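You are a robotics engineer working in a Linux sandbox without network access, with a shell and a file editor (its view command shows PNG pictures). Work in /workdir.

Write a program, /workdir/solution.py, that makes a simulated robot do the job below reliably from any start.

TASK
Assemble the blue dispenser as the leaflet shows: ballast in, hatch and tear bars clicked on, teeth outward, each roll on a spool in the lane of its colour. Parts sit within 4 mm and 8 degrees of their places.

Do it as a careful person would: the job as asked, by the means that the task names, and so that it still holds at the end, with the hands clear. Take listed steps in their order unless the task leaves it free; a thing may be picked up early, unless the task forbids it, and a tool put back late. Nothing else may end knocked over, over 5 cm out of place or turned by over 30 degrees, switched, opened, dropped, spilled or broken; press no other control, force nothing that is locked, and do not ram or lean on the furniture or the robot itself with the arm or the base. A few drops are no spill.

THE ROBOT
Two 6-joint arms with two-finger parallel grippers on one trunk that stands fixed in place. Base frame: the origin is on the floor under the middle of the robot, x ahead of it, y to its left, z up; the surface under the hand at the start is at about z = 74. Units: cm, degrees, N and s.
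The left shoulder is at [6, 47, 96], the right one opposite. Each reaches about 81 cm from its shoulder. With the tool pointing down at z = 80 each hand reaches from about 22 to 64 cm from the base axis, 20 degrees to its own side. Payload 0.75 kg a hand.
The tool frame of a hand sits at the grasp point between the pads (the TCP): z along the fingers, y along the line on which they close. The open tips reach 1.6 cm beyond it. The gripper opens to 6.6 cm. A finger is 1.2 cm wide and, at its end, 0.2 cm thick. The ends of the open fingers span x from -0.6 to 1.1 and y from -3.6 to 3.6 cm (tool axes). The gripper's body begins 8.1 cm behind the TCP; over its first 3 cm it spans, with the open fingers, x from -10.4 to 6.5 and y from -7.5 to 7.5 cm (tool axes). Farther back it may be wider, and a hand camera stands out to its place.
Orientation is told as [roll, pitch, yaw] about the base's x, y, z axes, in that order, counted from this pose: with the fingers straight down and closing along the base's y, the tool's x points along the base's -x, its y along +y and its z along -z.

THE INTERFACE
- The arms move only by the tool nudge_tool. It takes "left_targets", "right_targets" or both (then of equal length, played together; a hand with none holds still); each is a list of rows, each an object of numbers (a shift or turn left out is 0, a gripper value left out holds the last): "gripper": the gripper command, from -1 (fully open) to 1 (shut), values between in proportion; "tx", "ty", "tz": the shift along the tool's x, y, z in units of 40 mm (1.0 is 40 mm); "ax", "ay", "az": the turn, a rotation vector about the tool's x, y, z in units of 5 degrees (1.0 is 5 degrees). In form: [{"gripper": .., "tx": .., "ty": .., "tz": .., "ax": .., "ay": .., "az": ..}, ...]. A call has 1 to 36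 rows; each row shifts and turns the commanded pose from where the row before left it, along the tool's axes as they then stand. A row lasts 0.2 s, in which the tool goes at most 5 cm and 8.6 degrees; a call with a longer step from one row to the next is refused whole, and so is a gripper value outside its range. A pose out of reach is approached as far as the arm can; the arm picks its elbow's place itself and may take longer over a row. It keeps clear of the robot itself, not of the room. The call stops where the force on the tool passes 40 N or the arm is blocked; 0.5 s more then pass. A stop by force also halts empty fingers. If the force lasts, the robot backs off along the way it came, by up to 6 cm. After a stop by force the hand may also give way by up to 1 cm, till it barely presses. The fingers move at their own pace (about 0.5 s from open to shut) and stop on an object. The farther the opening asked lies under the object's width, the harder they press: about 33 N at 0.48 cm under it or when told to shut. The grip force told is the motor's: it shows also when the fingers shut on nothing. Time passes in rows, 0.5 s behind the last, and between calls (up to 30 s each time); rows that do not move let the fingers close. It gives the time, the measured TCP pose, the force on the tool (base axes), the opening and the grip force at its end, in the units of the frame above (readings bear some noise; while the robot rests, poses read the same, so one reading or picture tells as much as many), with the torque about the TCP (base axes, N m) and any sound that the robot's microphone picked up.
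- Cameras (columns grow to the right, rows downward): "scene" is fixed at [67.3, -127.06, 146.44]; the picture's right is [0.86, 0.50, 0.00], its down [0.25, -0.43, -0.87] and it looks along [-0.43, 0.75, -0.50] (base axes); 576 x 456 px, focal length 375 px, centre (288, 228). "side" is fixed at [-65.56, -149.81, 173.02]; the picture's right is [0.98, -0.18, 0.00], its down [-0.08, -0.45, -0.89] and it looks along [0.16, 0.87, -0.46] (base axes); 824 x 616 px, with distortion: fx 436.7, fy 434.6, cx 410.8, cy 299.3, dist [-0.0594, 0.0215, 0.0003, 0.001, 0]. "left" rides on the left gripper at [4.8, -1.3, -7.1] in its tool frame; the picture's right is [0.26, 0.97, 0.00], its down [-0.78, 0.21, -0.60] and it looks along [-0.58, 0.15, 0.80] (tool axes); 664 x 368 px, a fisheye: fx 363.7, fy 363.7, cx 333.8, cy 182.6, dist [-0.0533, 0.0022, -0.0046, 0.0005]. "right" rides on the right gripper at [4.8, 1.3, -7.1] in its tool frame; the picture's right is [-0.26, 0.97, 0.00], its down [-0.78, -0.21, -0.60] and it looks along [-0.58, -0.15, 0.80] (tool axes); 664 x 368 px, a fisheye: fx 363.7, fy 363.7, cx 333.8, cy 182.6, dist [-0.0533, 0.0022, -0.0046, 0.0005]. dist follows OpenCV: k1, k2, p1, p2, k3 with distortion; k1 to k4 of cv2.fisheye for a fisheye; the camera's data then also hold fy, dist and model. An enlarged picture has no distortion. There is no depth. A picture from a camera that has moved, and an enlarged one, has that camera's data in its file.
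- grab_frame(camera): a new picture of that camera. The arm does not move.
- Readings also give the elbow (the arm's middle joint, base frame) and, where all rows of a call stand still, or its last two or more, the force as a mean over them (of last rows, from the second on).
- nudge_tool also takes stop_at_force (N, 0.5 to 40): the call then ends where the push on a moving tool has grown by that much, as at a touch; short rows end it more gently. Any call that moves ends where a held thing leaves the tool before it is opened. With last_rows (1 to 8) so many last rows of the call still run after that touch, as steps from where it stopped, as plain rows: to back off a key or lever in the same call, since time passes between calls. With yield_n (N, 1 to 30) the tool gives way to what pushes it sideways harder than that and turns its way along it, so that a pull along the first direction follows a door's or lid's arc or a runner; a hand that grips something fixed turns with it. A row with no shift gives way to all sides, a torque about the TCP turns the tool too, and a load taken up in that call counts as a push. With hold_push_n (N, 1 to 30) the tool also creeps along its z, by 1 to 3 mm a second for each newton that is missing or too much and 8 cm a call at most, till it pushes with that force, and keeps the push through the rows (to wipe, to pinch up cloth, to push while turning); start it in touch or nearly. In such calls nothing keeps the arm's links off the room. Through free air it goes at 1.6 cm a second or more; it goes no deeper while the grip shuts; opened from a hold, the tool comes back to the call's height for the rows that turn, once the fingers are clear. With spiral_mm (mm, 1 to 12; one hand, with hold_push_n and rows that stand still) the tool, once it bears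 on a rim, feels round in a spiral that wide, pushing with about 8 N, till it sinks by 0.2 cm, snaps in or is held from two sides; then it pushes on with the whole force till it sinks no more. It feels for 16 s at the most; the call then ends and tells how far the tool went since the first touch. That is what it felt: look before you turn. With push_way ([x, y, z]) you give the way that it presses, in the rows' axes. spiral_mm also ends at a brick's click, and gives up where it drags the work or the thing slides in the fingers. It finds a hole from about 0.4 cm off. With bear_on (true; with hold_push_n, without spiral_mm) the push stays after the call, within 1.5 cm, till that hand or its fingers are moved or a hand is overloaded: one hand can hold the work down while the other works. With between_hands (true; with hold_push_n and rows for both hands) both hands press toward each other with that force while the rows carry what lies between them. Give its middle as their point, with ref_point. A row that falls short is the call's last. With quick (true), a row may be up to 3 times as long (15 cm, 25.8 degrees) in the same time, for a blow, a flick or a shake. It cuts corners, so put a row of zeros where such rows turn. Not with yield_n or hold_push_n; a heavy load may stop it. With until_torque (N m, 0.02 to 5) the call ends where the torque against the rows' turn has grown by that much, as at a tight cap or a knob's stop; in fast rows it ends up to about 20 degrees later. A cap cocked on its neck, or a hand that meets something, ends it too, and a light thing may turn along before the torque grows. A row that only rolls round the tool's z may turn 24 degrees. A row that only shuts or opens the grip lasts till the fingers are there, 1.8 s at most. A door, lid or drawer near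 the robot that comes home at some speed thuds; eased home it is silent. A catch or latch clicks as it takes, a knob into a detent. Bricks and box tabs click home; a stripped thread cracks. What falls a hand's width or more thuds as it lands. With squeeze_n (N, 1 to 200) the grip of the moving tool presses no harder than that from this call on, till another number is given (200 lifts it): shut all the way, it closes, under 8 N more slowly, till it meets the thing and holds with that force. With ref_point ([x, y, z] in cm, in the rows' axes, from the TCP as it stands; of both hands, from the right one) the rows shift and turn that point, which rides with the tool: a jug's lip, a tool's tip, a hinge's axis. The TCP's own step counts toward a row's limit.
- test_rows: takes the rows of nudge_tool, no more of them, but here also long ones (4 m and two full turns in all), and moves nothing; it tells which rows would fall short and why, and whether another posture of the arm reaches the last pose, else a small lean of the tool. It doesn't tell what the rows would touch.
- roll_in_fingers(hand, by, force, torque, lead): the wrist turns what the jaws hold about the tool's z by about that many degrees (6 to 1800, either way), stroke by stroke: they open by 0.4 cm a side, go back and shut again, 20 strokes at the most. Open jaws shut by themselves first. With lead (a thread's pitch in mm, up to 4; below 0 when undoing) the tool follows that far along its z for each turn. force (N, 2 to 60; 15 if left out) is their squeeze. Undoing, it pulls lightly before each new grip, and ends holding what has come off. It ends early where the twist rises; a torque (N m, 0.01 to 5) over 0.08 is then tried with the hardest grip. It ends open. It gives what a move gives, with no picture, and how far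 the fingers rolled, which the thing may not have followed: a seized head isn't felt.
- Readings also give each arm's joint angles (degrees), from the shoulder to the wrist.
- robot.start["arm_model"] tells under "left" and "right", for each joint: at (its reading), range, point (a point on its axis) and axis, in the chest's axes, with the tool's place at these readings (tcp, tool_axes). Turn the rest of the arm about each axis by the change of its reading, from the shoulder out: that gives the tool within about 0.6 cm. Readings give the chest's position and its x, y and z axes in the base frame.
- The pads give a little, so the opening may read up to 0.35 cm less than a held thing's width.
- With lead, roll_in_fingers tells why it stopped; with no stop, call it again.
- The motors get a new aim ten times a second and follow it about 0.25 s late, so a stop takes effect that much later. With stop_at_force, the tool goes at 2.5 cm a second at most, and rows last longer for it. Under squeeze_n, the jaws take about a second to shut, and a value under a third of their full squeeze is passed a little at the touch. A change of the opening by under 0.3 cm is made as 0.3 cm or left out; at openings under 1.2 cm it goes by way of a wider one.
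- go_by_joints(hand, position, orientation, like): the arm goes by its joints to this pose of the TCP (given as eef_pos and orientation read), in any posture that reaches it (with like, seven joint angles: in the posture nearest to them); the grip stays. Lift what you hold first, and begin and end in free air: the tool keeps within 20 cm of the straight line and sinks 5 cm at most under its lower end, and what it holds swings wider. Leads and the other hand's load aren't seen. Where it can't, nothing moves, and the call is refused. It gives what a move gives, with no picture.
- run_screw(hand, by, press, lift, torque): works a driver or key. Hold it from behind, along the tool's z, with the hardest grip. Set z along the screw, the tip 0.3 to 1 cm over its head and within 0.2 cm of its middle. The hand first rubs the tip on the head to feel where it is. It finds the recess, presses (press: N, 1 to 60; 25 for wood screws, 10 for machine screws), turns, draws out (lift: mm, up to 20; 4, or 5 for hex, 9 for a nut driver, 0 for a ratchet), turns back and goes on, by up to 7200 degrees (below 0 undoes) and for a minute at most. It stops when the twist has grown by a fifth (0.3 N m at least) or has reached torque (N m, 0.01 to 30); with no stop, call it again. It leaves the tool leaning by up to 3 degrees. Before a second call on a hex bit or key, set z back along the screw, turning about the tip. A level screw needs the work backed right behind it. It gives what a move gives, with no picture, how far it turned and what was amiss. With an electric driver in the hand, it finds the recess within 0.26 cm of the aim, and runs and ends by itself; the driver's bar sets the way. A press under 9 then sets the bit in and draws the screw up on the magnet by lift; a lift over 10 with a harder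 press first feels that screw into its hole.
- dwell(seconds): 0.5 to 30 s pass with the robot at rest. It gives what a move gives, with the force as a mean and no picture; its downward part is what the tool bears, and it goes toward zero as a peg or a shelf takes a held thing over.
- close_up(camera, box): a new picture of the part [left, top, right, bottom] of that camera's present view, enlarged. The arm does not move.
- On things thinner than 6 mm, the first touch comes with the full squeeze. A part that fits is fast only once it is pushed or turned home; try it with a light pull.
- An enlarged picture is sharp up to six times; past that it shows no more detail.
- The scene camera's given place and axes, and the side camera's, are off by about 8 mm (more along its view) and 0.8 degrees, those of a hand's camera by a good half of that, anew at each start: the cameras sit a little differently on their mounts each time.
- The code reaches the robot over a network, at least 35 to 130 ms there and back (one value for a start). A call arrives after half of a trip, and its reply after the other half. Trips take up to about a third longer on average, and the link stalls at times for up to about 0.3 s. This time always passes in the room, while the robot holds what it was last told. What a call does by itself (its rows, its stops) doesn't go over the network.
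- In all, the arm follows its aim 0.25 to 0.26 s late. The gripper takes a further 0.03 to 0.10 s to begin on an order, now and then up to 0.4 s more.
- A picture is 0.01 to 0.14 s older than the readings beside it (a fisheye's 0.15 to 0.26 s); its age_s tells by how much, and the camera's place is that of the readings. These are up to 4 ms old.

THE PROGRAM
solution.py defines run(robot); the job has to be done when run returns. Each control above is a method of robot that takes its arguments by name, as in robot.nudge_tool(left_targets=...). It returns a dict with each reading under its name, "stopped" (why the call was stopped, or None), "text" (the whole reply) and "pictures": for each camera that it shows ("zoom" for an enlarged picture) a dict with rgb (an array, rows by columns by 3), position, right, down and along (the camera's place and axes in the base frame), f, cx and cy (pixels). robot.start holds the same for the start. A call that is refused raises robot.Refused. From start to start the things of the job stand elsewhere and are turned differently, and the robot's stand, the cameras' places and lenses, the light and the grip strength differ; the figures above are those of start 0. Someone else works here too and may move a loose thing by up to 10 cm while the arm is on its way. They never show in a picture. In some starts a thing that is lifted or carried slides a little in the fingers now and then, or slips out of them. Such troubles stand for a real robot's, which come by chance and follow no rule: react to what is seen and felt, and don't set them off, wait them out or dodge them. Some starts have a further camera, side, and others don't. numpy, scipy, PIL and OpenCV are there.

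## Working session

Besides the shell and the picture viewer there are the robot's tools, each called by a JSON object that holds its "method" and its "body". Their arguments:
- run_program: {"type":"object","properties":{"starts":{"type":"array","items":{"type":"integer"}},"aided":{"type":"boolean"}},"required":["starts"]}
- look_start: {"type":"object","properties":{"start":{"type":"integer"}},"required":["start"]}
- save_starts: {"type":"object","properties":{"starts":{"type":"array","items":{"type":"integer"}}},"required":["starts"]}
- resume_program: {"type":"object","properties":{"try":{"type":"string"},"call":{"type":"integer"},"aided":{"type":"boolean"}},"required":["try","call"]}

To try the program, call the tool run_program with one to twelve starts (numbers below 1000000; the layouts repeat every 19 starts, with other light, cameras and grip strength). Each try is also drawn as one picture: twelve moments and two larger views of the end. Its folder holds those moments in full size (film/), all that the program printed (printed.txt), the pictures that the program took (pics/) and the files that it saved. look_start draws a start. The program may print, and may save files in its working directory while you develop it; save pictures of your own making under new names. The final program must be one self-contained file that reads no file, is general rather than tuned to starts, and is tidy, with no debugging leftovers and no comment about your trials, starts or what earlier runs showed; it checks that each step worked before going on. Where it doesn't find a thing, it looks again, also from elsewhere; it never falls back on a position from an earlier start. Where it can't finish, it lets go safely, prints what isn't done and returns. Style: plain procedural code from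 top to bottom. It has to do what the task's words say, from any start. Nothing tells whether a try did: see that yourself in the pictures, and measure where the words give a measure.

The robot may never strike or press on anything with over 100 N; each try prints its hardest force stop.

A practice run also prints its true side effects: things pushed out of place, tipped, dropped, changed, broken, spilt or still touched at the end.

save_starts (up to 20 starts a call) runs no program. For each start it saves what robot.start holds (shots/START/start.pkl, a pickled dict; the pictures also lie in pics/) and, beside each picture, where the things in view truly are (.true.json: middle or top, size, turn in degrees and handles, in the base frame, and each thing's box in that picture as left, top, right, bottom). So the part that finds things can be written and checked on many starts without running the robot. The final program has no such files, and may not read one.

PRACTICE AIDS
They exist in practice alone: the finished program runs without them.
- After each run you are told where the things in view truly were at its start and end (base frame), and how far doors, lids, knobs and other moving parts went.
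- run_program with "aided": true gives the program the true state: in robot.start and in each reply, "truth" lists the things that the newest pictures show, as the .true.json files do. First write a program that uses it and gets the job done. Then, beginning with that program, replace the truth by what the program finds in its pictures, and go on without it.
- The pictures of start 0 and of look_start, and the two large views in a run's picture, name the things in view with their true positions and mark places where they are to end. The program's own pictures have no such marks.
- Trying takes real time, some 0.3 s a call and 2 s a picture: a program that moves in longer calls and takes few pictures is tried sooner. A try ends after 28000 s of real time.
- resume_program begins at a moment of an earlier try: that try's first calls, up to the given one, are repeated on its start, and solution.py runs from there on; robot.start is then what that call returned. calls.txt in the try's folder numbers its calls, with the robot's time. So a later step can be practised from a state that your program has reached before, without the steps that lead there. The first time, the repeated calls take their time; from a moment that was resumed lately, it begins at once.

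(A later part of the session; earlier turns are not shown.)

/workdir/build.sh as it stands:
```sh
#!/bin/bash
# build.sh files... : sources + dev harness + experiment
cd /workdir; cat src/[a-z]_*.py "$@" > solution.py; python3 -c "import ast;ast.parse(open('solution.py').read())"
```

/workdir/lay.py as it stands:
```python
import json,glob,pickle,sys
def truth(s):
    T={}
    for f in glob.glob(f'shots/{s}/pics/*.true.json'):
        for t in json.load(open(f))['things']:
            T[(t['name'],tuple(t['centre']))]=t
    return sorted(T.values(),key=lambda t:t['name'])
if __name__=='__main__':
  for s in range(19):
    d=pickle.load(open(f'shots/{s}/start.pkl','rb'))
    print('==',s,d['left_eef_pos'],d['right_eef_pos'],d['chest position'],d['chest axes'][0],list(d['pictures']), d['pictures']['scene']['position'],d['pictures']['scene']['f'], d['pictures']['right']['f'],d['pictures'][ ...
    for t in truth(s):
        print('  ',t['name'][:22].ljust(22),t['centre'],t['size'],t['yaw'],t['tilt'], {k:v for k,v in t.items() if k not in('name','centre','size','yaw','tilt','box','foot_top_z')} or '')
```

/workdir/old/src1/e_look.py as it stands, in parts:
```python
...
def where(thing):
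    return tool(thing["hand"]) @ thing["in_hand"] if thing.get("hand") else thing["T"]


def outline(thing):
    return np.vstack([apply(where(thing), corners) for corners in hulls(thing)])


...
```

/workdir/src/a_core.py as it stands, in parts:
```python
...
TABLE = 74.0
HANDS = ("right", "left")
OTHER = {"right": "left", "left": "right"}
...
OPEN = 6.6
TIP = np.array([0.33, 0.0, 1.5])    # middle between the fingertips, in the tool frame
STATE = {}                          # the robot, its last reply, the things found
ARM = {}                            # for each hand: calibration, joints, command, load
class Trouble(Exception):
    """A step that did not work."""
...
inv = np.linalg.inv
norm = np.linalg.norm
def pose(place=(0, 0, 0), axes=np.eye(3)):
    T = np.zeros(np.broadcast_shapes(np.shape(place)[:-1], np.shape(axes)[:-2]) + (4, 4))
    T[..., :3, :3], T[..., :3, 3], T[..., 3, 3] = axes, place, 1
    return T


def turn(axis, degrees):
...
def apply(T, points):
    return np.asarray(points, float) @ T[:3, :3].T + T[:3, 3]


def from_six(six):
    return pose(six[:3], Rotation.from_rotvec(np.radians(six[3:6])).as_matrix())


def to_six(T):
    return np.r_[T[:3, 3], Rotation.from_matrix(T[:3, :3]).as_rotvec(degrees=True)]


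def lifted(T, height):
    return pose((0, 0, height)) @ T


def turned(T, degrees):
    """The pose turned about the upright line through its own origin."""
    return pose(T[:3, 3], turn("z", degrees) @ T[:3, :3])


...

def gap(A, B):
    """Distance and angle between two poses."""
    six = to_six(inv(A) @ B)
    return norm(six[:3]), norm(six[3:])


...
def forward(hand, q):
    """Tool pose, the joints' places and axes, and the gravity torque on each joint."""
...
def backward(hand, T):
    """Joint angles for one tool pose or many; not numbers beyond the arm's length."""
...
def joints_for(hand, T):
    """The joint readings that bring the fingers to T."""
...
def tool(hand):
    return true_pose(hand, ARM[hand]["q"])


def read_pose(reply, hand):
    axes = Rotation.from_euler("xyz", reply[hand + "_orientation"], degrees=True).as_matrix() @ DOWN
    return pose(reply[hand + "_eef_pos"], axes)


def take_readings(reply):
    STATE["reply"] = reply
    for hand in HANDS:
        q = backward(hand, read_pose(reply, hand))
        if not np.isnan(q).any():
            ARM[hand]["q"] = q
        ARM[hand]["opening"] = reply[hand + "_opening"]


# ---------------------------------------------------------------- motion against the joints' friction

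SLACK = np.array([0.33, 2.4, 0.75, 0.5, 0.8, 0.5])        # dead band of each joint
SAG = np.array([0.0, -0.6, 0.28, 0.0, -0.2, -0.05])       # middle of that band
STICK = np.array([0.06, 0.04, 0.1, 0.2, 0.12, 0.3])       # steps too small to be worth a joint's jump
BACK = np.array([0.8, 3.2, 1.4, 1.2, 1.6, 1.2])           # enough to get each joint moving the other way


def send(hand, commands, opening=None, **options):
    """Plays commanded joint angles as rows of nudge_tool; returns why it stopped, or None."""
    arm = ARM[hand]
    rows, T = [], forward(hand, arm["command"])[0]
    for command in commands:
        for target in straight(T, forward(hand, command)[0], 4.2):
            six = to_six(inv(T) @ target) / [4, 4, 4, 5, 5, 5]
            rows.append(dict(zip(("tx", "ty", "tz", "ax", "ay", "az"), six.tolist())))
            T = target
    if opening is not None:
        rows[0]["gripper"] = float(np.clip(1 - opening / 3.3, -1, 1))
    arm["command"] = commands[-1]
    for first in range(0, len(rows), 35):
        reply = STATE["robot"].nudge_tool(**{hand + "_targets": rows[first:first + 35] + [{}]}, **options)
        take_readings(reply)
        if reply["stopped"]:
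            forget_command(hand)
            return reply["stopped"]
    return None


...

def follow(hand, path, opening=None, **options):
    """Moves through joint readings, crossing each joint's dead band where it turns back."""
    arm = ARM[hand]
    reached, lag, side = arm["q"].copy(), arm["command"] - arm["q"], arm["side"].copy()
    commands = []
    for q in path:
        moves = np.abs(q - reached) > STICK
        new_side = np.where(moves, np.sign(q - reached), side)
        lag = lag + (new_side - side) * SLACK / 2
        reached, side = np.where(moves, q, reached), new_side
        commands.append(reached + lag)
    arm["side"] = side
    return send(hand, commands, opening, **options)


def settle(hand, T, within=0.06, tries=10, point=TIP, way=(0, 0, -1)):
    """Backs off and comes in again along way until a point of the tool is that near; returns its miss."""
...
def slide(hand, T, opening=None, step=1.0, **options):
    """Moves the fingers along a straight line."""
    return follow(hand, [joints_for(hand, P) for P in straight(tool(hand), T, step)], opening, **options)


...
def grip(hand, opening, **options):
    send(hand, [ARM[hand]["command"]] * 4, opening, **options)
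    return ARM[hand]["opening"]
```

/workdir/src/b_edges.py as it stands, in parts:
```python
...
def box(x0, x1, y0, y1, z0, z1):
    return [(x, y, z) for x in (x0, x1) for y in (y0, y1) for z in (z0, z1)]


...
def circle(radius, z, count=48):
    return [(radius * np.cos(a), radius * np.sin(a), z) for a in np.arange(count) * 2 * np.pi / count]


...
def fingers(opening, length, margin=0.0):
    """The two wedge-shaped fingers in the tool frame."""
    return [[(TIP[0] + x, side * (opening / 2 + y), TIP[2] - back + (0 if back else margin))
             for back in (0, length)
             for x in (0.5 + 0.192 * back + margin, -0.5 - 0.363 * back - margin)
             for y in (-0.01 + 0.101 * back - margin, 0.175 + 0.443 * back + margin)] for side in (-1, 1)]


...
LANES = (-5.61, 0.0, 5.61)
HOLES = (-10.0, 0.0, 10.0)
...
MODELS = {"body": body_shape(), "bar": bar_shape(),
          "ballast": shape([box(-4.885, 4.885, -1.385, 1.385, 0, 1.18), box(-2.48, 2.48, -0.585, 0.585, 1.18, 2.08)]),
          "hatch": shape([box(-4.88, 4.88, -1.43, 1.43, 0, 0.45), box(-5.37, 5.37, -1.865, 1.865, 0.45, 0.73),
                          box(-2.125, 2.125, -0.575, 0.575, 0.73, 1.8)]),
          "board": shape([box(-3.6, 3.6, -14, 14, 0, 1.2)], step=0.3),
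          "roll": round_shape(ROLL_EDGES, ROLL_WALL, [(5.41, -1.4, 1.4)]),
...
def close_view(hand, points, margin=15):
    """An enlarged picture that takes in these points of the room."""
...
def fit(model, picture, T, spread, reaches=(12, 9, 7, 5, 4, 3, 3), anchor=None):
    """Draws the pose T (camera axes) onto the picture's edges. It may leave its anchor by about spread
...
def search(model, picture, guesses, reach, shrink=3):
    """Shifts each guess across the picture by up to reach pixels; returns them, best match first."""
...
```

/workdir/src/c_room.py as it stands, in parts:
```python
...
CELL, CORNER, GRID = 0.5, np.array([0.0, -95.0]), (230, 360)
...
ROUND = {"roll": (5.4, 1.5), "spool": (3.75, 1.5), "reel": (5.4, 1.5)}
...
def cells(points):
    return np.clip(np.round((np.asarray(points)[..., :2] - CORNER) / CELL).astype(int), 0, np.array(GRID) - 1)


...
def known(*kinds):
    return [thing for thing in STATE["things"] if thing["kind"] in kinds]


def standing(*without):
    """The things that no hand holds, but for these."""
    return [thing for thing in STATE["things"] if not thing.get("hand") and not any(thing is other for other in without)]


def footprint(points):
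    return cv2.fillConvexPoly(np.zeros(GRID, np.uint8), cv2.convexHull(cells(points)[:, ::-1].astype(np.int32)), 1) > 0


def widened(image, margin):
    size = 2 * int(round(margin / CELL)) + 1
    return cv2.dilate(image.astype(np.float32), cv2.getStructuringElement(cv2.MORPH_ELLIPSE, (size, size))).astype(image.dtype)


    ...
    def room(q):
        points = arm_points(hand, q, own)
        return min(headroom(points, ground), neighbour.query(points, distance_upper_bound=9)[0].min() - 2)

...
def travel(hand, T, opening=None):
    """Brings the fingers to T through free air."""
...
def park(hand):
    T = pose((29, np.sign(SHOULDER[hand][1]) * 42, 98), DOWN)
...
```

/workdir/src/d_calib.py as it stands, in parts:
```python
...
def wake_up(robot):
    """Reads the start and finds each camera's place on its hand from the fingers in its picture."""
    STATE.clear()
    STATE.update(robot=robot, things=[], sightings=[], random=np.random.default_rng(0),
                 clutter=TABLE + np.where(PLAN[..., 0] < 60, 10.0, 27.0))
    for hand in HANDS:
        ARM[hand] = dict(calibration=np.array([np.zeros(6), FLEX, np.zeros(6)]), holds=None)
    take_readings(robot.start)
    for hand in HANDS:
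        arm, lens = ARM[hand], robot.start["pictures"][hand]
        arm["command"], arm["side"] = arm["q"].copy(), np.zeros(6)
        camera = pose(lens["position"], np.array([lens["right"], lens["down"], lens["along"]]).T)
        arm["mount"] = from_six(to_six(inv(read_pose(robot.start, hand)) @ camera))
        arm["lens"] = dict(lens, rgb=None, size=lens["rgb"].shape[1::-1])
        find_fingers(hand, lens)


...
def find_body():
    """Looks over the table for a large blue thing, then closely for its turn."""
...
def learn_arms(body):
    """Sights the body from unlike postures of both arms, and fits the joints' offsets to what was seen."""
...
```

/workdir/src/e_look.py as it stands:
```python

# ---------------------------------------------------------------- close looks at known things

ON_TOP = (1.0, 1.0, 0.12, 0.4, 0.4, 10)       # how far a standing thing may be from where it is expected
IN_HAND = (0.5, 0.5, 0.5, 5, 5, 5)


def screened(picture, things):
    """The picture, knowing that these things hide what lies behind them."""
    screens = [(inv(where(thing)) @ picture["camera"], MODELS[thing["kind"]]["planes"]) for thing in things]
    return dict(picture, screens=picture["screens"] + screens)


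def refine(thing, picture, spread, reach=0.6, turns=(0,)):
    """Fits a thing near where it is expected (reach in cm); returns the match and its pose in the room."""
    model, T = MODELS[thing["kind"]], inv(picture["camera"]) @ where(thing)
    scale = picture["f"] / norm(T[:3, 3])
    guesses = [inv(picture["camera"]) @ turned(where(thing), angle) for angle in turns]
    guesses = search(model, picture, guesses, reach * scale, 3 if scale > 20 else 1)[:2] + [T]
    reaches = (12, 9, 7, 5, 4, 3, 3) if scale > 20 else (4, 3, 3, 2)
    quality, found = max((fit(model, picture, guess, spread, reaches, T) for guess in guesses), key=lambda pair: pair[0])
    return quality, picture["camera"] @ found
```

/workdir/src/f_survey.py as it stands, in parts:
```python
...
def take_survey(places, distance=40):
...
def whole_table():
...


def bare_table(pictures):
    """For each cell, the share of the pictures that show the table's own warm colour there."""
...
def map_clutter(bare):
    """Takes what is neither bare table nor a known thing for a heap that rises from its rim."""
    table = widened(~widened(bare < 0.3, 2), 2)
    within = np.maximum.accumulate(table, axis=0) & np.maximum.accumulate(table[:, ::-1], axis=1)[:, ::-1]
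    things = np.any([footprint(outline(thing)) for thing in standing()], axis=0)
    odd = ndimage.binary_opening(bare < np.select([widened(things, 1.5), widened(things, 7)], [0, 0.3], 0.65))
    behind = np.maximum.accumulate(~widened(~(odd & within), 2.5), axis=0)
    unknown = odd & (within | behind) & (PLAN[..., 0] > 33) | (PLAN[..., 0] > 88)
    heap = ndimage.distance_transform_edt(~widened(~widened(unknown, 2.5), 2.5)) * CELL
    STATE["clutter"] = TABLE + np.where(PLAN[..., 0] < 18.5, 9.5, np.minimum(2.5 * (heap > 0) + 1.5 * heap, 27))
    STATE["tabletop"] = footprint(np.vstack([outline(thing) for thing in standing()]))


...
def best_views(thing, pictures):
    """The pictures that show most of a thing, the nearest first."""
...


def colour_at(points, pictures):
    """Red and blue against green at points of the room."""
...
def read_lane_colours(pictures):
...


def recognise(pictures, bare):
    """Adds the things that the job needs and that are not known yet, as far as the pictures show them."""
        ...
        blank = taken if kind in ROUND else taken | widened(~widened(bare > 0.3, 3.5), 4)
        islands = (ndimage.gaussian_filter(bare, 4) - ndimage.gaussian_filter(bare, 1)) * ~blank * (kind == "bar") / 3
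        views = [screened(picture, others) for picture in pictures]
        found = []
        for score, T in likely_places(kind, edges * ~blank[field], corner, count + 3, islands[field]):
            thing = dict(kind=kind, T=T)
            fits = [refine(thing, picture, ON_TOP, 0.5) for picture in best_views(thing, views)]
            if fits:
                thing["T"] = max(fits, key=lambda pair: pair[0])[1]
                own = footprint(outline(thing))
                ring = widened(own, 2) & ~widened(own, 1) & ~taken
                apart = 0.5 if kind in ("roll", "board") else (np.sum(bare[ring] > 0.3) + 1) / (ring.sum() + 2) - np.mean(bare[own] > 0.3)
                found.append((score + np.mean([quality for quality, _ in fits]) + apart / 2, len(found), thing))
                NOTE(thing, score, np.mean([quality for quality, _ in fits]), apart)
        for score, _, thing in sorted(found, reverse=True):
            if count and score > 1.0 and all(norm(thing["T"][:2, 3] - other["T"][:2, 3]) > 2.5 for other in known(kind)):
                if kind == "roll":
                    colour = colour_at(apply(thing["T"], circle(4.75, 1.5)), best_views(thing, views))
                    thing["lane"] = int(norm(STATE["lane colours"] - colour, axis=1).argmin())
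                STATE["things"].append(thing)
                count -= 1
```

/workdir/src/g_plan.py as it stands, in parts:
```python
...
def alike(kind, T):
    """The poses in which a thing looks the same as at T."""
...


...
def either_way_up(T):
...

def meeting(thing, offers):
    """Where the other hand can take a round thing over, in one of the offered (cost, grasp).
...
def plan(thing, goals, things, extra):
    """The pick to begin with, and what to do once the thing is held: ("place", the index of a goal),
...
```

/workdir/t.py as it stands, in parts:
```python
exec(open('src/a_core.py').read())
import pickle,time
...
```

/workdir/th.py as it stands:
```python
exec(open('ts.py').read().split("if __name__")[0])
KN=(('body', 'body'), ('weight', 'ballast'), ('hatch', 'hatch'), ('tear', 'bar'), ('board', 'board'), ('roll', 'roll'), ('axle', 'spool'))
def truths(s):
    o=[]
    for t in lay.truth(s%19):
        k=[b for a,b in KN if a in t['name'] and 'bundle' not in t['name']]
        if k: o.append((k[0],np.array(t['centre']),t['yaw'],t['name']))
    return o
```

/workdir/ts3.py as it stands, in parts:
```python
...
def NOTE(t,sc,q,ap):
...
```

View /workdir/v/a.png

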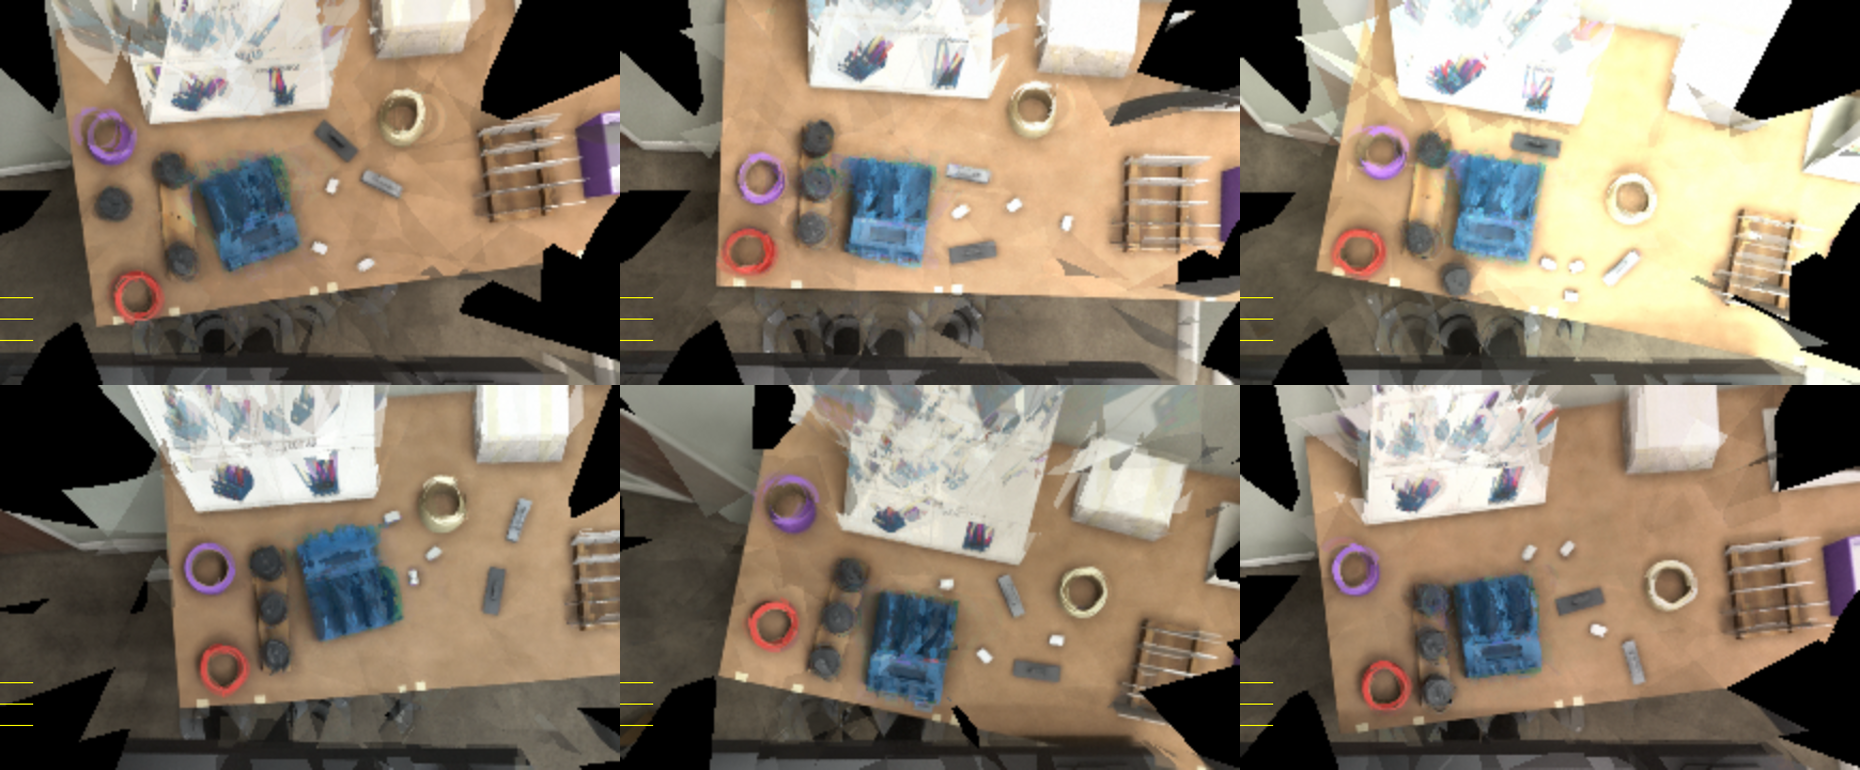

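```bash
cd /workdir && python3 - <<'EOF'
import lay
for t in lay.truth(17): print(t)
EOF
cat ts3.py; grep -h "^   \[" runs/01[5-8]_*/printed.txt | cut -c1-330 | sort | uniq -c | sort -rn | awk '{$1="";$2="";print}' | cut -c1-300 | awk '!s[substr($0,1,40)]++' | head -30
```

```text
{'name': 'axle spool', 'centre': [34.3, 14.1, 76.7], 'size': [7.5, 7.5, 4.4], 'yaw': 90.0, 'tilt': 0, 'foot_top_z': [74.5, 78.9], 'box': [306, -18, 400, 70]}
{'name': 'axle spool', 'centre': [44.3, 14.2, 76.7], 'size': [7.5, 7.5, 4.4], 'yaw': 90.0, 'tilt': 0, 'foot_top_z': [74.5, 78.9], 'box': [290, 84, 369, 163]}
{'name': 'axle spool', 'centre': [54.3, 14.2, 76.7], 'size': [7.5, 7.5, 4.4], 'yaw': 90.0, 'tilt': 0, 'foot_top_z': [74.5, 78.9], 'box': [279, 166, 347, 231]}
{'name': 'black ballast hatch', 'centre': [63.8, 7.0, 74.9], 'size': [10.8, 3.8, 1.8], 'yaw': -115.0, 'tilt': 0, 'foot_top_z': [74.0, 75.8], 'box': [210, 206, 292, 257]}
{'name': 'blue dispenser body', 'centre': [44.4, -8.2, 78.6], 'size': [17.8, 21.5, 9.3], 'yaw': 67.0, 'tilt': 0, 'foot_top_z': [74.0, 83.3], 'box': [22, -62, 251, 142]}
{'name': 'cream stay tape roll', 'centre': [34.6, -39.5, 75.5], 'size': [10.8, 10.8, 3.0], 'yaw': 87.0, 'tilt': 0, 'foot_top_z': [74.0, 77.0], 'box': [-36, -31, 19, 67]}
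{'name': 'iron ballast weight', 'centre': [69.4, -28.9, 75.0], 'size': [9.8, 2.8, 2.1], 'yaw': -36.0, 'tilt': 0, 'foot_top_z': [74.0, 76.1]}
{'name': 'purple stay tape roll', 'centre': [60.9, 27.6, 75.5], 'size': [10.8, 10.8, 3.0], 'yaw': 112.0, 'tilt': 0, 'foot_top_z': [74.0, 77.0], 'box': [365, 208, 449, 279]}
{'name': 'red stay tape roll', 'centre': [42.4, 29.7, 75.5], 'size': [10.8, 10.8, 3.0], 'yaw': -128.0, 'tilt': 0, 'foot_top_z': [74.0, 77.0], 'box': [424, 75, 528, 174]}
{'name': 'spool board', 'centre': [44.3, 14.2, 74.6], 'size': [7.2, 28.0, 1.2], 'yaw': -90.0, 'tilt': 0, 'foot_top_z': [74.0, 75.2], 'box': [284, -28, 409, 187]}
{'name': 'steel tear bar', 'centre': [39.1, -25.7, 74.5], 'size': [3.4, 2.0, 1.1], 'yaw': 39.0, 'tilt': 0, 'foot_top_z': [74.0, 75.1], 'box': [11, 23, 42, 67]}
{'name': 'steel tear bar', 'centre': [52.3, -33.4, 74.5], 'size': [3.4, 2.0, 1.1], 'yaw': 162.0, 'tilt': 0, 'foot_top_z': [74.0, 75.1], 'box': [4, 112, 19, 141]}
{'name': 'steel tear bar', 'centre': [44.2, -39.8, 74.5], 'size': [3.4, 2.0, 1.1], 'yaw': -169.0, 'tilt': 0, 'foot_top_z': [74.0, 75.1], 'box': [-28, 63, -6, 96]}
exec(open('th.py').read())
def NOTE(t,sc,q,ap):
    k,T=t['kind'],t['T']
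    d=min(TR,key=lambda t:norm(t[1][:2]-T[:2,3])+(0 if t[0]==k else 1));ok=norm(d[1][:2]-T[:2,3])<2
    if ok and d[0]==k: good.setdefault(k,[]).append(round(sc+q+ap/2,2))
    else: bad.setdefault(k,[]).append((round(sc+q+ap/2,2),'%s[%d,%d]'%(d[0] if ok else '',*T[:2,3])))
ims=[]
for s in map(int,sys.argv[3:]):
    L=setup_run(sys.argv[1],s);P=[pic(e) for e in L if e['kind']=='pic' and e['tag']=='survey'];TR=truths(s);body=STATE['things'][0];good={};bad={}
    STATE['clutter']=STATE['clutter']*1.;t0=time.time();read_lane_colours(P);b=bare_table(P);recognise(P,b);map_clutter(b)
    print(s,'%.0fs'%(time.time()-t0),len(STATE['things']),[t['lane'] for t in sorted(known('roll'),key=lambda t:[n[3] for n in TR if n[0]=='roll' and norm(n[1][:2]-t['T'][:2,3])<2])],' | '.join('%s %.2f/%d %.2f%s'%(k,min(good.get(k,[0])),len(good.get(k,[])),*max(bad.get(k,[(0,'')]))) for k in WANTED))
    o,n=ortho(P);h=heights(0)-TABLE;o=o*.6+np.dstack([np.minimum(h*12,100)+20*(h>0),STATE['tabletop']*40,0*h]);ims.append(viewgrid(o[...,::-1]).clip(0,255).astype(np.uint8))
mont(ims,sys.argv[2],5,390)
```

```bash
cd /workdir && grep -h "^   \[" runs/0*/printed.txt | cut -c1-420 | sed 's/^   \[[0-9]*\] //' | awk '!s[substr($0,1,30)]++' | head -30; sed -n 1,200p runs/016_*/printed.txt | cut -c1-200 | head -80
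```

```text
 heard: snap
push3      n=48 rel [ 0.01 -0.09  1.19 -0.34 -0.29  0.13] F [-5.1, -6.7, 0.4] 1.15
push3      n=49 rel [-0.08 -0.01  0.15 -0.06 -0.06  0.16] F [-1.9, -5.1, 7.9] 1.15
push6      n=50 rel [-0.08 -0.01  0.15 -0.06 -0.06  0.16] F [-1.8, -4.8, 8.0] 1.15
push10     n=51 rel [-0.08  0.03  0.13  0.03  0.05  0.16] F [0.0, -3.4, 12.1] 1.15
inhand 0.8040099 [-0.05  0.03 -0.17 -0.01  0.59  0.14]
seen       n=52 rel [-0.14  0.06 -0.04  0.02  0.64  0.3 ] F [0.0, -3.4, 12.1] 1.15
body 0.71728605 [-0.    0.02  0.01  0.07 -0.14  0.15]
seen       n=52 rel [-0.15  0.04 -0.04 -0.05  0.78  0.15] F [0.0, -3.4, 12.1] 1.15
Traceback (most recent call last):
  File "solution.py", line 882, in run
    o = 'left'; travel(o, view_pose(o, apply(body['T'], (0, -5.36, 4)), 26, axes_for(-70, 45, -70))); close_view(o, apply(body['T'], box(-3, 3, -9, -2, 3, 9)))
                ~~~~~~^^^^^^^^^^^^^^^^^^^^^^^^^^^^^^^^^^^^^^^^^^^^^^^^^^^^^^^^^^^^^^^^^^^^^^^^^^^^^^
  File "solution.py", line 700, in travel
    raise Trouble("there is no free way for the %s arm" % hand)
<run_path>.Trouble: there is no free way for the left arm
```

```bash
cd /workdir && python3 - <<'EOF'
p='src/a_core.py';s=open(p).read()
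s=s.replace('''def gap(A, B):''','''def slid(old, new):
    """The pose old, shifted and turned as far towards new as it can go without rising or tilting."""
    return pose(np.r_[new[:2, 3], old[2, 3]], turn("z", to_six(new @ inv(old))[5]) @ old[:3, :3])


def gap(A, B):''')
s=s.replace('''def take_readings(reply):
    STATE["reply"] = reply
    for hand in HANDS:
        q = backward(hand, read_pose(reply, hand))
        if not np.isnan(q).any():
            ARM[hand]["q"] = q
        ARM[hand]["opening"] = reply[hand + "_opening"]
''','''def take_readings(reply):
    STATE["snaps"] += "snap" in reply.get("text", "").partition("heard:")[2]
    for hand in HANDS:
        q = backward(hand, read_pose(reply, hand))
        if not np.isnan(q).any():
            ARM[hand]["q"] = q
        ARM[hand]["opening"] = reply[hand + "_opening"]


def forget(thing):
    STATE["things"] = [other for other in STATE["things"] if other is not thing]


def nudge(hand, rows, **options):
    """One call of nudge_tool, after which the hands must still hold what they held; tells why it stopped."""
    reply = STATE["robot"].nudge_tool(**{hand + "_targets": rows}, **options)
    take_readings(reply)
    if reply["stopped"] or "hold_push_n" in options:
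        ARM[hand]["command"], ARM[hand]["side"] = ARM[hand]["q"] + SAG, np.zeros(6)
    for arm in ARM.values():
        thing = arm["holds"]
        if thing and arm["opening"] < thing["width"] - 0.5:
            arm["holds"] = None
            forget(thing)
            raise Trouble("the %s slipped out of the fingers" % thing["kind"])
    return reply["stopped"]
''')
a=s.index('    for first in range(0, len(rows), 35):');b=s.index('def follow')
s=s[:a]+'''    for first in range(0, len(rows), 35):
        stopped = nudge(hand, rows[first:first + 35] + [{}], **options)
        if stopped:
            return stopped
    return None


'''+s[b:]
s+='''

def press(hand, force, rows):
    """Lets the hand sink straight down until it bears with that force."""
    here, below = (forward(hand, joints_for(hand, lifted(tool(hand), height)))[0] for height in (0, -0.3))
    way = (inv(here) @ below)[:3, 3]
    nudge(hand, [{}] * rows, hold_push_n=force, push_way=(way / norm(way)).tolist())
'''
open(p,'w').write(s)

p='src/d_calib.py';s=open(p).read()
s=s.replace('STATE.update(robot=robot, things=[], sightings=[], random=np.random.default_rng(0),','STATE.update(robot=robot, things=[], sightings=[], snaps=0, random=np.random.default_rng(0), tabletop=np.zeros(GRID, bool),')
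open(p,'w').write(s)

open('src/e_look.py','w').write('''

# ---------------------------------------------------------------- close looks at known things

ON_TOP = (1.0, 1.0, 0.12, 0.4, 0.4, 10)       # how far a thing may be from where it is expected
IN_HAND = (0.5, 0.5, 0.5, 5, 5, 5)
SURE = 0.5                                    # the least share of matching edges in a fit that can be trusted


def screened(picture, things):
    """The picture, knowing that these things hide what lies behind them."""
    screens = [(inv(where(thing)) @ picture["camera"], MODELS[thing["kind"]]["planes"]) for thing in things]
    return dict(picture, screens=picture["screens"] + screens)


def among_others(picture, thing):
    """The picture, knowing what may stand before a thing."""
    line = np.linspace(picture["camera"][:3, 3], where(thing)[:3, 3], 8)
    return screened(picture, [other for other in STATE["things"] if other is not thing and other["kind"] != "board"
                              and norm(line - where(other)[:3, 3], axis=1).min() < 16])


def refine(thing, picture, spread, reach=0.6, others=()):
    """Fits a thing near where it is expected (reach in cm) or near other poses; returns the match and its pose."""
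    model, to_camera = MODELS[thing["kind"]], inv(picture["camera"])
    T = to_camera @ where(thing)
    scale = picture["f"] / norm(T[:3, 3])
    guesses = search(model, picture, [T] + [to_camera @ other for other in others], reach * scale, 3 if scale > 20 else 1)
    reaches = (12, 9, 7, 5, 4, 3, 3) if scale > 20 else (4, 3, 3, 2)
    quality, found = max((fit(model, picture, guess, spread, reaches, pose(T[:3, 3], guess[:3, :3]))
                          for guess in guesses[:4] + [T]), key=lambda pair: pair[0])
    return quality, picture["camera"] @ found


def move(thing, T):
    """Notes a standing thing's new place; the parts that sit in the body go with it."""
    thing["T"] = slid(thing["T"], T)
    for part in STATE["things"] if thing["kind"] == "body" else ():
        if "seat" in part:
            part["T"] = thing["T"] @ part["seat"]


def see_standing(thing, picture):
    """The pose of a standing thing as this picture shows it."""
    turns = {"bar": (-10, 10, 170, 180, 190), "hatch": (-5, 5), "ballast": (-5, 5)}.get(thing["kind"], ())
    quality, T = refine(thing, among_others(picture, thing), ON_TOP, 1.2, [turned(thing["T"], angle) for angle in turns])
    if quality < SURE:
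        if thing["kind"] != "body":
            forget(thing)
        raise Trouble("the %s is not where it was" % thing["kind"])
    move(thing, T)
    return T


def see_freely(thing, picture, pivot):
    """The pose of a thing that may have shifted and swung about a point."""
    picture = among_others(picture, thing)
    quality, T = refine(thing, picture, IN_HAND, 0.5)
    if quality < SURE + 0.1:
        swings = [from_six(np.r_[pivot, STATE["random"].normal(0, 16, 3)]) @ pose(-pivot) @ where(thing) for _ in range(150)]
        quality, T = max((quality, T), refine(thing, picture, IN_HAND, 1.5, swings), key=lambda pair: pair[0])
    if quality < SURE - 0.1:
        raise Trouble("the %s cannot be made out" % thing["kind"])
    return T


def see_held(thing, picture=None):
    """Measures how a thing lies in the fingers."""
    hand = thing["hand"]
    T = see_freely(thing, picture or close_view(hand, outline(thing)), apply(tool(hand), TIP))
    thing["in_hand"] = inv(tool(hand)) @ T
''')

p='src/f_survey.py';s=open(p).read()
s=s.replace('''                NOTE(thing, score, np.mean([quality for quality, _ in fits]), apart)
''','')
s=s.replace('''if count and score > 1.0 and all(''','''if count and score > (1.0 if kind == "board" else 1.15) and all(''')
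s=s.replace('''                    colour = colour_at(apply(thing["T"], circle(4.75, 1.5)), best_views(thing, views))
                    thing["lane"] = int(norm(STATE["lane colours"] - colour, axis=1).argmin())
''','''                    thing["colour"] = colour_at(apply(thing["T"], circle(4.75, 1.5)), best_views(thing, views))
''')
s=s.replace('''                thing["T"] = max(fits, key=lambda pair: pair[0])[1]
''','''                move(thing, max(fits, key=lambda pair: pair[0])[1])
''')
s=s.replace('''    STATE["tabletop"] = footprint(np.vstack([outline(thing) for thing in standing()]))
''','''    patches = ndimage.label(ndimage.binary_opening(bare > 0.8, iterations=2) | widened(things, 2))[0]
    top = ndimage.binary_fill_holes(patches == patches[tuple(cells(known("body")[0]["T"][:3, 3]))])
    STATE["tabletop"] |= ~widened(~top, 2.5) | footprint(np.vstack([outline(thing) for thing in standing()]))
''')
s+='''

def holes():
    return [board["T"] @ pose((0, y, 2.7)) for board in known("board") for y in HOLES]


def in_hole(spool):
    return any(norm(hole[:2, 3] - spool["T"][:2, 3]) < 1.5 for hole in holes())


def take_stock(pictures):
    """Brings the list of things and the map of the table up to date."""
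    if "lane colours" not in STATE:
        read_lane_colours(pictures)
    for thing in standing():
        if thing["kind"] != "body" and "seat" not in thing:
            fits = [refine(thing, among_others(picture, thing), ON_TOP, 0.3)[0] for picture in best_views(thing, pictures)]
            if max(fits, default=1) < SURE:
                forget(thing)
    bare = bare_table(pictures)
    recognise(pictures, bare)
    map_clutter(bare)
    for spool in known("spool"):
        spool["T"][2, 3] = TABLE + (2.7 if in_hole(spool) else 2.2)
'''
open(p,'w').write(s)

open('src/h_handle.py','w').write('''

# ---------------------------------------------------------------- taking, passing and putting down

def shut_on(hand, hold, kind):
    """Shuts the fingers, and opens them again unless they meet something as wide as expected."""
    width = grip(hand, 0)
    if width < hold["width"] - (1.4 if hold["rough"] and hold["width"] > 3 else 0.5) or width > hold["width"] + 0.5 + hold["rough"]:
        grip(hand, hold["opening"])
        raise Trouble("the fingers missed the %s" % kind)
    return min(width, hold["width"])


def note_held(thing, hand, hold, T, width):
    thing.update(hand=hand, hold=hold, in_hand=inv(tool(hand)) @ T, width=width)
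    ARM[hand]["holds"] = thing


def take(thing, pick):
    """Picks a thing up, unless a last look shows it to lie otherwise than the pick assumed."""
    _, hand, hold, index = pick
    thing["T"] = expected = alike(thing["kind"], thing["T"])[index]
    park(OTHER[hand])
    travel(hand, lifted(expected @ hold["G"], 3.2), hold["opening"])
    T = see_standing(thing, close_view(hand, outline(thing)))
    if np.any(np.array(gap(expected, T)) > (0.8, 8)):
        return
    P = T @ hold["G"]
    settle(hand, lifted(P, 2), 0.1)
    slide(hand, lifted(P, 0.6))
    slide(hand, P)
    if apply(tool(hand), TIP)[2] > apply(P, TIP)[2] + 0.25:
        slide(hand, P)
    note_held(thing, hand, hold, T, shut_on(hand, hold, thing["kind"]))
    slide(hand, lifted(P, 4))
    see_held(thing)


def let_go(thing, extra):
    """Opens the fingers by so much and lifts them clear; returns the hand."""
    hand = thing["hand"]
    thing["T"], thing["hand"], ARM[hand]["holds"] = where(thing), None, None
    grip(hand, min(OPEN, thing["hold"]["width"] + extra))
    slide(hand, lifted(tool(hand), 4))
    return hand


def put_down(thing, spot):
    hand = thing["hand"]
    park(OTHER[hand])
    travel(hand, lifted(spot @ inv(thing["in_hand"]), 3))
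    see_held(thing)
    slide(hand, lifted(spot @ inv(thing["in_hand"]), 0.8))
    press(hand, 3, 10)
    if where(thing)[2, 3] > spot[2, 3] + 0.6:
        raise Trouble("something is in the way of the %s" % thing["kind"])
    press(hand, 1, 6)
    let_go(thing, 1.6)
    thing["T"] = slid(spot, thing["T"])


def pass_over(thing, offers):
    """The other hand takes the thing over in the air."""
    giver, taker, given = thing["hand"], OTHER[thing["hand"]], thing["hold"]
    park(taker)
    T, spin, hold = meeting(thing, offers)
    travel(giver, T @ inv(thing["in_hand"]))
    see_held(thing)
    travel(taker, where(thing) @ spin @ pose(5 * hold["out"]) @ hold["G"], hold["opening"])
    quality, T = refine(thing, close_view(taker, outline(thing)), (0.5, 0.5, 0.5, 2, 2, 0.1))
    if quality < SURE - 0.1:
        raise Trouble("the %s hand cannot make out the %s" % (taker, thing["kind"]))
    way = -(T @ spin)[:3, :3] @ hold["out"]
    P = T @ spin @ hold["G"]
    slide(taker, pose(-3 * way) @ P)
    settle(taker, pose(-3 * way) @ P, 0.12, way=way)
    slide(taker, pose(-0.6 * way) @ P)
    slide(taker, P)
    width = shut_on(taker, hold, thing["kind"])
    away = pose(6 * where(thing)[:3, :3] @ given["out"]) @ tool(giver)
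    ARM[giver]["holds"] = None
    note_held(thing, taker, hold, T @ spin, width)
    grip(giver, given["opening"])
    slide(giver, away)
    see_held(thing)
    park(giver)


def bring(thing, goals, extra):
    """Gets a thing into a grasp that can set it in one of the goals; returns the index of that goal."""
    for _ in range(12):
        pick, action, detail = plan(thing, goals, standing(thing), extra)
        if not thing.get("hand"):
            take(thing, pick)
        elif action == "put down":
            put_down(thing, detail)
        elif action == "pass":
            pass_over(thing, detail)
        else:
            return detail
    raise Trouble("the %s could not be brought to its place" % thing["kind"])


# ---------------------------------------------------------------- setting a held thing into its seat

def miss(thing, seat):
    """How far a thing is beside and above a seat, and how far it is turned from it."""
    T = where(thing)
    angle = np.degrees(np.arccos(min(1, abs(T[:3, 2] @ seat[:3, 2])))) if thing["kind"] in ROUND else gap(T, seat)[1]
    return norm((T - seat)[:2, 3]), (T - seat)[2, 3], angle


def see_seat(hand, thing, base, seat):
    """One picture of a thing and the base that it goes on; returns it and the seat's pose in the room."""
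    picture = close_view(hand, np.vstack([outline(thing), (base["T"] @ seat)[:3, 3] + box(-4, 4, -4, 4, -1, 1)]))
    if thing.get("hand"):
        see_held(thing, picture)
    return picture, see_standing(base, picture) @ seat


def hover(thing, place, height):
    hand, P = thing["hand"], place @ inv(thing["in_hand"])
    slide(hand, lifted(P, height + 0.5))
    slide(hand, lifted(P, height))
    settle(hand, lifted(P, height), point=thing["in_hand"][:3, 3])


def line_up(thing, base, seat, height):
    """Holds a thing that high over its seat on a base, as seen from the hand; returns the seat's pose in the room."""
    hand = thing["hand"]
    park(OTHER[hand])
    travel(hand, lifted(base["T"] @ seat @ inv(thing["in_hand"]), height + 2))
    for attempt in range(4):
        place = see_seat(hand, thing, base, seat)[1]
        beside, above, angle = miss(thing, place)
        if abs(above - height) < 0.4 and max(beside / 0.05, angle / 0.8) < 1 + attempt / 2:
            break
        hover(thing, place, height)
    return place


def sink(thing, place, depth, forces):
    """Lowers a thing with growing force until it is no more than depth above its place; tells whether it is."""
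    for force in forces:
        press(thing["hand"], force, 8 + int(3 * max(0, miss(thing, place)[1])))
        if miss(thing, place)[1] < depth:
            break
    arrived = miss(thing, place)[1] < depth
    press(thing["hand"], 1, 8)
    return arrived


def click(thing):
    """Presses a thing down until it is heard to snap in; tells whether it was."""
    before = STATE["snaps"]
    for force, rows in ((4, 6), (30, 10), (35, 10)):
        if STATE["snaps"] == before:
            press(thing["hand"], force, rows)
    press(thing["hand"], 1, 10)
    return STATE["snaps"] > before


def confirm(hand, thing, base, seat, within):
    """Looks whether a thing that was let go sits in its seat."""
    picture, place = see_seat(hand, thing, base, seat)
    try:
        thing["T"] = see_freely(thing, picture, thing["T"][:3, 3])
    except Trouble:
        forget(thing)
        raise
    beside, above, angle = miss(thing, place)
    if np.hypot(beside, above) > within or angle > 5:
        raise Trouble("the %s does not sit right" % thing["kind"])
''')

open('src/i_job.py','w').write('''

# ---------------------------------------------------------------- the job

WELL, LID = pose((0, -5.36, 1.05)), pose((0, -5.36, 3.34))
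POSTS = [pose((x, -9.525, 6.99)) for x in LANES]
AXLES = [pose((x, 3.77, 6.92), turn("y", 90)) for x in LANES]


def loose(*kinds):
    things = [thing for thing in known(*kinds) if "seat" not in thing]
    if not things:
        raise Trouble("no %s is in sight" % kinds[0])
    return things


def install(thing, seats, height, extra, go_in, lift=0.0):
    """Brings a part over one of its seats in the body, sets it in by go_in, lets go and checks it."""
    body = known("body")[0]
    for _ in range(3):
        seat = seats[bring(thing, lifted(body["T"] @ seats, lift), extra)]
        if go_in(thing, line_up(thing, body, seat, height)):
            confirm(let_go(thing, extra), thing, body, seat, 0.4 if thing["kind"] == "reel" else 0.3)
            thing.update(seat=seat, T=body["T"] @ seat)
            return
        slide(thing["hand"], lifted(body["T"] @ seat @ inv(thing["in_hand"]), height + 1))
        see_held(thing)
    raise Trouble("the %s does not go in" % thing["kind"])


def fit_ballast():
    install(loose("ballast")[0], alike("ballast", WELL), 3.4, 0.5, lambda thing, place: sink(thing, place, 0.35, (4, 6, 9)), 1.25)


def fit_hatch():
    install(loose("hatch")[0], alike("hatch", LID), 0.9, 1.0, lambda thing, place: click(thing))


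def fit_bar():
    bar = min(loose("bar"), key=lambda thing: -100 if thing.get("hand") else thing["T"][0, 3])
    free = [post for post in POSTS if not any(np.allclose(post, other.get("seat", 0)) for other in known("bar"))]
    install(bar, np.array(free), 1.0, 1.0, lambda thing, place: click(thing))


def stand_spool():
    """Moves a spool from the table into a hole of the board, where a roll can be slipped over it."""
    spool, board = loose("spool")[0], loose("board")[0]
    free = [hole for hole in holes() if all(norm((hole - other["T"])[:2, 3]) > 7 for other in standing(spool, board))]
    seats = inv(board["T"]) @ np.vstack([alike("spool", hole) for hole in free or holes()])
    for _ in range(3):
        seat = seats[bring(spool, board["T"] @ seats, 1.4)]
        if sink(spool, line_up(spool, board, seat, 1.3), 0.35, (3, 5)):
            confirm(let_go(spool, 1.4), spool, board, seat, 0.35)
            spool["T"] = board["T"] @ seat
            return
    raise Trouble("the spool does not go into the board")


def slip_on(roll):
    """Lowers a roll over a spool that stands in the board; the two then count as one reel."""
    if not any(in_hole(spool) for spool in loose("spool")):
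        stand_spool()
    spools = [spool for spool in loose("spool") if in_hole(spool)]
    goals = np.vstack([alike("roll", lifted(spool["T"], 1.3)) for spool in spools])
    for _ in range(3):
        index = bring(roll, goals, 1.6)
        spool = spools[index * len(spools) // len(goals)]
        seat = alike("roll", np.eye(4))[index % (len(goals) // len(spools))]
        place = line_up(roll, spool, seat, 3.5)
        if sink(roll, place, 1.6, (3, 5, 7)):
            hand = let_go(roll, 1.6)
            forget(spool)
            roll.update(kind="reel", T=spool["T"])
            if miss(roll, see_standing(roll, close_view(hand, outline(roll))))[1] < -0.3:
                raise Trouble("the roll did not go all the way on to the spool")
            return
        slide(roll["hand"], lifted(place @ inv(roll["in_hand"]), 4.5))
    raise Trouble("the roll does not go over the spool")


def enter_lane(reel, place):
    """The roll goes between the walls first; then the spool, which is square in the fingers, finds its notches."""
    if not sink(reel, place, 4.6, (2,)):
        return False
    axle = np.sign(reel["in_hand"][1, 2]) * np.array([0, 1, 0])
    square = Rotation.align_vectors([axle], [reel["in_hand"][:3, 2]])[0].as_matrix()
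    reel["in_hand"] = pose(reel["in_hand"][:3, 3] * (1, 0, 1), square @ reel["in_hand"][:3, :3])
    hover(reel, place, 3.0)
    return sink(reel, place, 0.35, (4, 5, 6, 8))


def fit_roll(lane):
    roll = min(loose("roll", "reel"), key=lambda thing: norm(thing["colour"] - STATE["lane colours"][lane]))
    if norm(roll["colour"] - STATE["lane colours"], axis=1).argmin() != lane:
        raise Trouble("no roll of this lane's colour is in sight")
    if roll["kind"] == "roll":
        slip_on(roll)
    install(roll, either_way_up(AXLES[lane]), 8.2, 1.0, enter_lane)


STEPS = [("the ballast", fit_ballast, ()), ("the hatch", fit_hatch, ())] + [("a tear bar", fit_bar, ())] * 3 \\
    + [("the roll of lane %d" % (lane + 1), fit_roll, (lane,)) for lane in range(3)]


def recover():
    """Lifts the hands clear, frees them and looks at everything again."""
    for hand in HANDS:
        if not ARM[hand]["holds"]:
            grip(hand, max(ARM[hand]["opening"], 3))
        if tool(hand)[2, 3] < TABLE + 14:
            slide(hand, lifted(tool(hand), 3))
    if not any(ARM[hand]["holds"] for hand in HANDS):
        take_stock(take_survey(whole_table()))


def attempt(step, arguments):
    for _ in range(4):
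        try:
            return step(*arguments)
        except Trouble as trouble:
            print("Trying again, as %s." % trouble)
            recover()
    return step(*arguments)


def run(robot):
    wake_up(robot)
    left = list(STEPS)
    try:
        STATE["things"].append(find_body())
        learn_arms(known("body")[0])
        take_stock(take_survey(whole_table()))
        while left:
            attempt(*left[0][1:])
            left.pop(0)
    except (Trouble, robot.Refused) as trouble:
        print("Stopped, as %s. Not done: %s." % (trouble, ", ".join(step[0] for step in left)))
    for hand in HANDS:
        park(hand)
''')
EOF
cat > dev.py <<'EOF'

# ================= development harness
import pickle, time, traceback
np.set_printoptions(precision=2, suppress=True, linewidth=200)
LOG = []; T0 = time.time(); TAG = ['']
class Spy:
    def __init__(s, robot): s.r = robot; s.start = robot.start; s.Refused = robot.Refused; s.n = 0; s.reply = robot.start
    def __getattr__(s, name):
        def call(**kw):
            r = getattr(s.r, name)(**kw); s.n += 1
            if name not in ('grab_frame', 'close_up'):
                s.reply = r
                LOG.append(dict(kind=name, n=s.n, kw=kw, r={k: v for k, v in r.items() if k != 'pictures'}, arm={h: {k: np.copy(ARM[h][k]) for k in ('command', 'side', 'q')} for h in HANDS}))
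                extra = [l for l in r['text'].split('\n') if not l.startswith(('clock', 'left_', 'right_', 'chest', 'left joints', 'right joints'))]
                if extra or r['stopped']: say('   >>', r['stopped'] or '', ' | '.join(extra)[:300])
            if r.get('truth'): STATE['truth'] = r['truth']
            return r
        return call
LINES = []
def say(*a): LINES.append('%4d ' % STATE['robot'].n + ' '.join(str(x) for x in a))
_prepared = prepared
def prepared(hand, picture):
    p = _prepared(hand, picture)
    q = {k: v for k, v in p.items() if k not in ('smooth', 'maps', 'rgb')}
    q['png'] = cv2.imencode('.jpg', p['rgb'], [cv2.IMWRITE_JPEG_QUALITY, 97, cv2.IMWRITE_JPEG_SAMPLING_FACTOR, cv2.IMWRITE_JPEG_SAMPLING_FACTOR_444])[1]
    LOG.append(dict(kind='pic', n=STATE['robot'].n, pic=q, tool=tool(hand), tag=TAG[-1], truth=STATE.get('truth'), opening=ARM[hand]['opening'], other=tool(OTHER[hand]),
                    things=[(t['kind'], where(t), t.get('hand')) for t in STATE['things']]))
    return p
def savelog():
    pickle.dump(LOG, open('log.pkl', 'wb')); open('trace.txt', 'w').write('\n'.join(LINES) + '\n')
def checkpoint():
    pickle.dump((ARM, {k: v for k, v in STATE.items() if k not in ('robot', 'reply')}, STATE['robot'].n), open('cp_%04d.pkl' % STATE['robot'].n, 'wb'))
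    say('CHECKPOINT')
_refine = refine
def refine(thing, picture, *a, **k):
    q, T = _refine(thing, picture, *a, **k)
    if picture.get('model') != 'fisheye':
        e = next(e for e in LOG[::-1] if e['kind'] == 'pic'); e.setdefault('fits', []).append((thing['kind'], T)); e.setdefault('priors', []).append((thing['kind'], where(thing), q))
        say('     fit %-7s q=%.2f' % (thing['kind'], q), to_six(inv(where(thing)) @ T), 'many' * (len(a) > 2 and len(a[2]) > 10))
    return q, T
def brief(x):
    if isinstance(x, dict) and 'kind' in x: return x['kind']
    if isinstance(x, dict) and 'G' in x: return 'w%.1f/t%.0f%s' % (x['width'], np.degrees(np.arccos(min(1, abs(x['G'][2, 2])))), '!' * x['rough'])
    if isinstance(x, np.ndarray) and x.shape == (4, 4): return str(x[:3, 3].round(1))
    if isinstance(x, tuple): return '(' + ' '.join(brief(y) for y in x) + ')'
    if isinstance(x, (float, np.floating)): return '%.2f' % x
    if isinstance(x, (str, int, bool, np.bool_, np.integer)) or x is None: return str(x)
    return '.'
def traced(name, before=True, after=None):
    f = globals()[name]
    def g(*a, **k):
        if before: say(name, *map(brief, a)); TAG.append(name + ' ' + ' '.join(brief(x) for x in a[:1] if isinstance(x, dict)))
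        n = STATE['robot'].n
        try: r = f(*a, **k)
        except Trouble as t: say('  !!', name, t); raise
        finally:
            if before: TAG.pop()
        if after: say('    ', name, after(r, *a), '(%d calls)' % (STATE['robot'].n - n))
        return r
    globals()[name] = g
for name in ('take', 'put_down', 'pass_over', 'line_up', 'let_go', 'confirm', 'slip_on', 'stand_spool', 'enter_lane', 'find_body', 'learn_arms', 'take_survey', 'recover'): traced(name)
traced('settle', False, lambda r, *a: '%.2f' % r)
traced('shut_on', False, lambda r, h, *a: '%.2f' % ARM[h]['opening'])
PLACE = [np.eye(4)]
def _seat(r, hand, thing, *a): PLACE[0] = r[1]; return rel(thing)
def rel(thing):
    B = known('body')[0]['T'][:3, :3]; return '%s ang %.1f' % (B.T @ (where(thing) - PLACE[0])[:3, 3], miss(thing, PLACE[0])[2])
traced('see_seat', False, _seat)
traced('press', False, lambda r, h, f, n: '%g/%d %s F %s' % (f, n, rel(ARM[h]['holds']) if ARM[h]['holds'] else '', STATE['robot'].reply[h + '_contact_force']))
traced('take_stock', False, lambda r, *a: ' '.join('%s[%.0f,%.0f]' % (t['kind'], *where(t)[:2, 3]) for t in STATE['things']))
traced('plan', False, lambda r, *a: brief(r))
_attempt = attempt
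def attempt(step, arguments):
    checkpoint(); say('=====', step.__name__, arguments, 'real %.0f clock %s' % (time.time() - T0, STATE['robot'].reply['clock'])); return _attempt(step, arguments)
def restore(robot):
    import base64, zlib
    arm, state, n = pickle.loads(zlib.decompress(base64.b64decode(CP)))
    ARM.update(arm); STATE.update(snaps=0, tabletop=np.zeros(GRID, bool)); STATE.update(state); STATE['robot'] = Spy(robot); STATE['robot'].n = n; take_readings(robot.start)
_run = run
def run(robot):
    try:
        if 'CP' in globals():
            restore(robot)
            if 'experiment' in globals(): return experiment()
            done = sum('seat' in t for t in STATE['things'])
            if len(STATE['things']) == 1: take_stock(take_survey(whole_table()))
            for step in STEPS[done:done + globals().get('COUNT', 8)]: attempt(*step[1:])
        else: _run(Spy(robot))
    except Exception:
        print(traceback.format_exc()[-700:])
    finally:
        say('END real %.0f' % (time.time() - T0)); savelog(); print('seated', sum('seat' in t for t in STATE['things']), 'calls', STATE['robot'].n, 'real %.0f' % (time.time() - T0))
EOF
./build.sh dev.py && echo ok
```

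```text
ok
```

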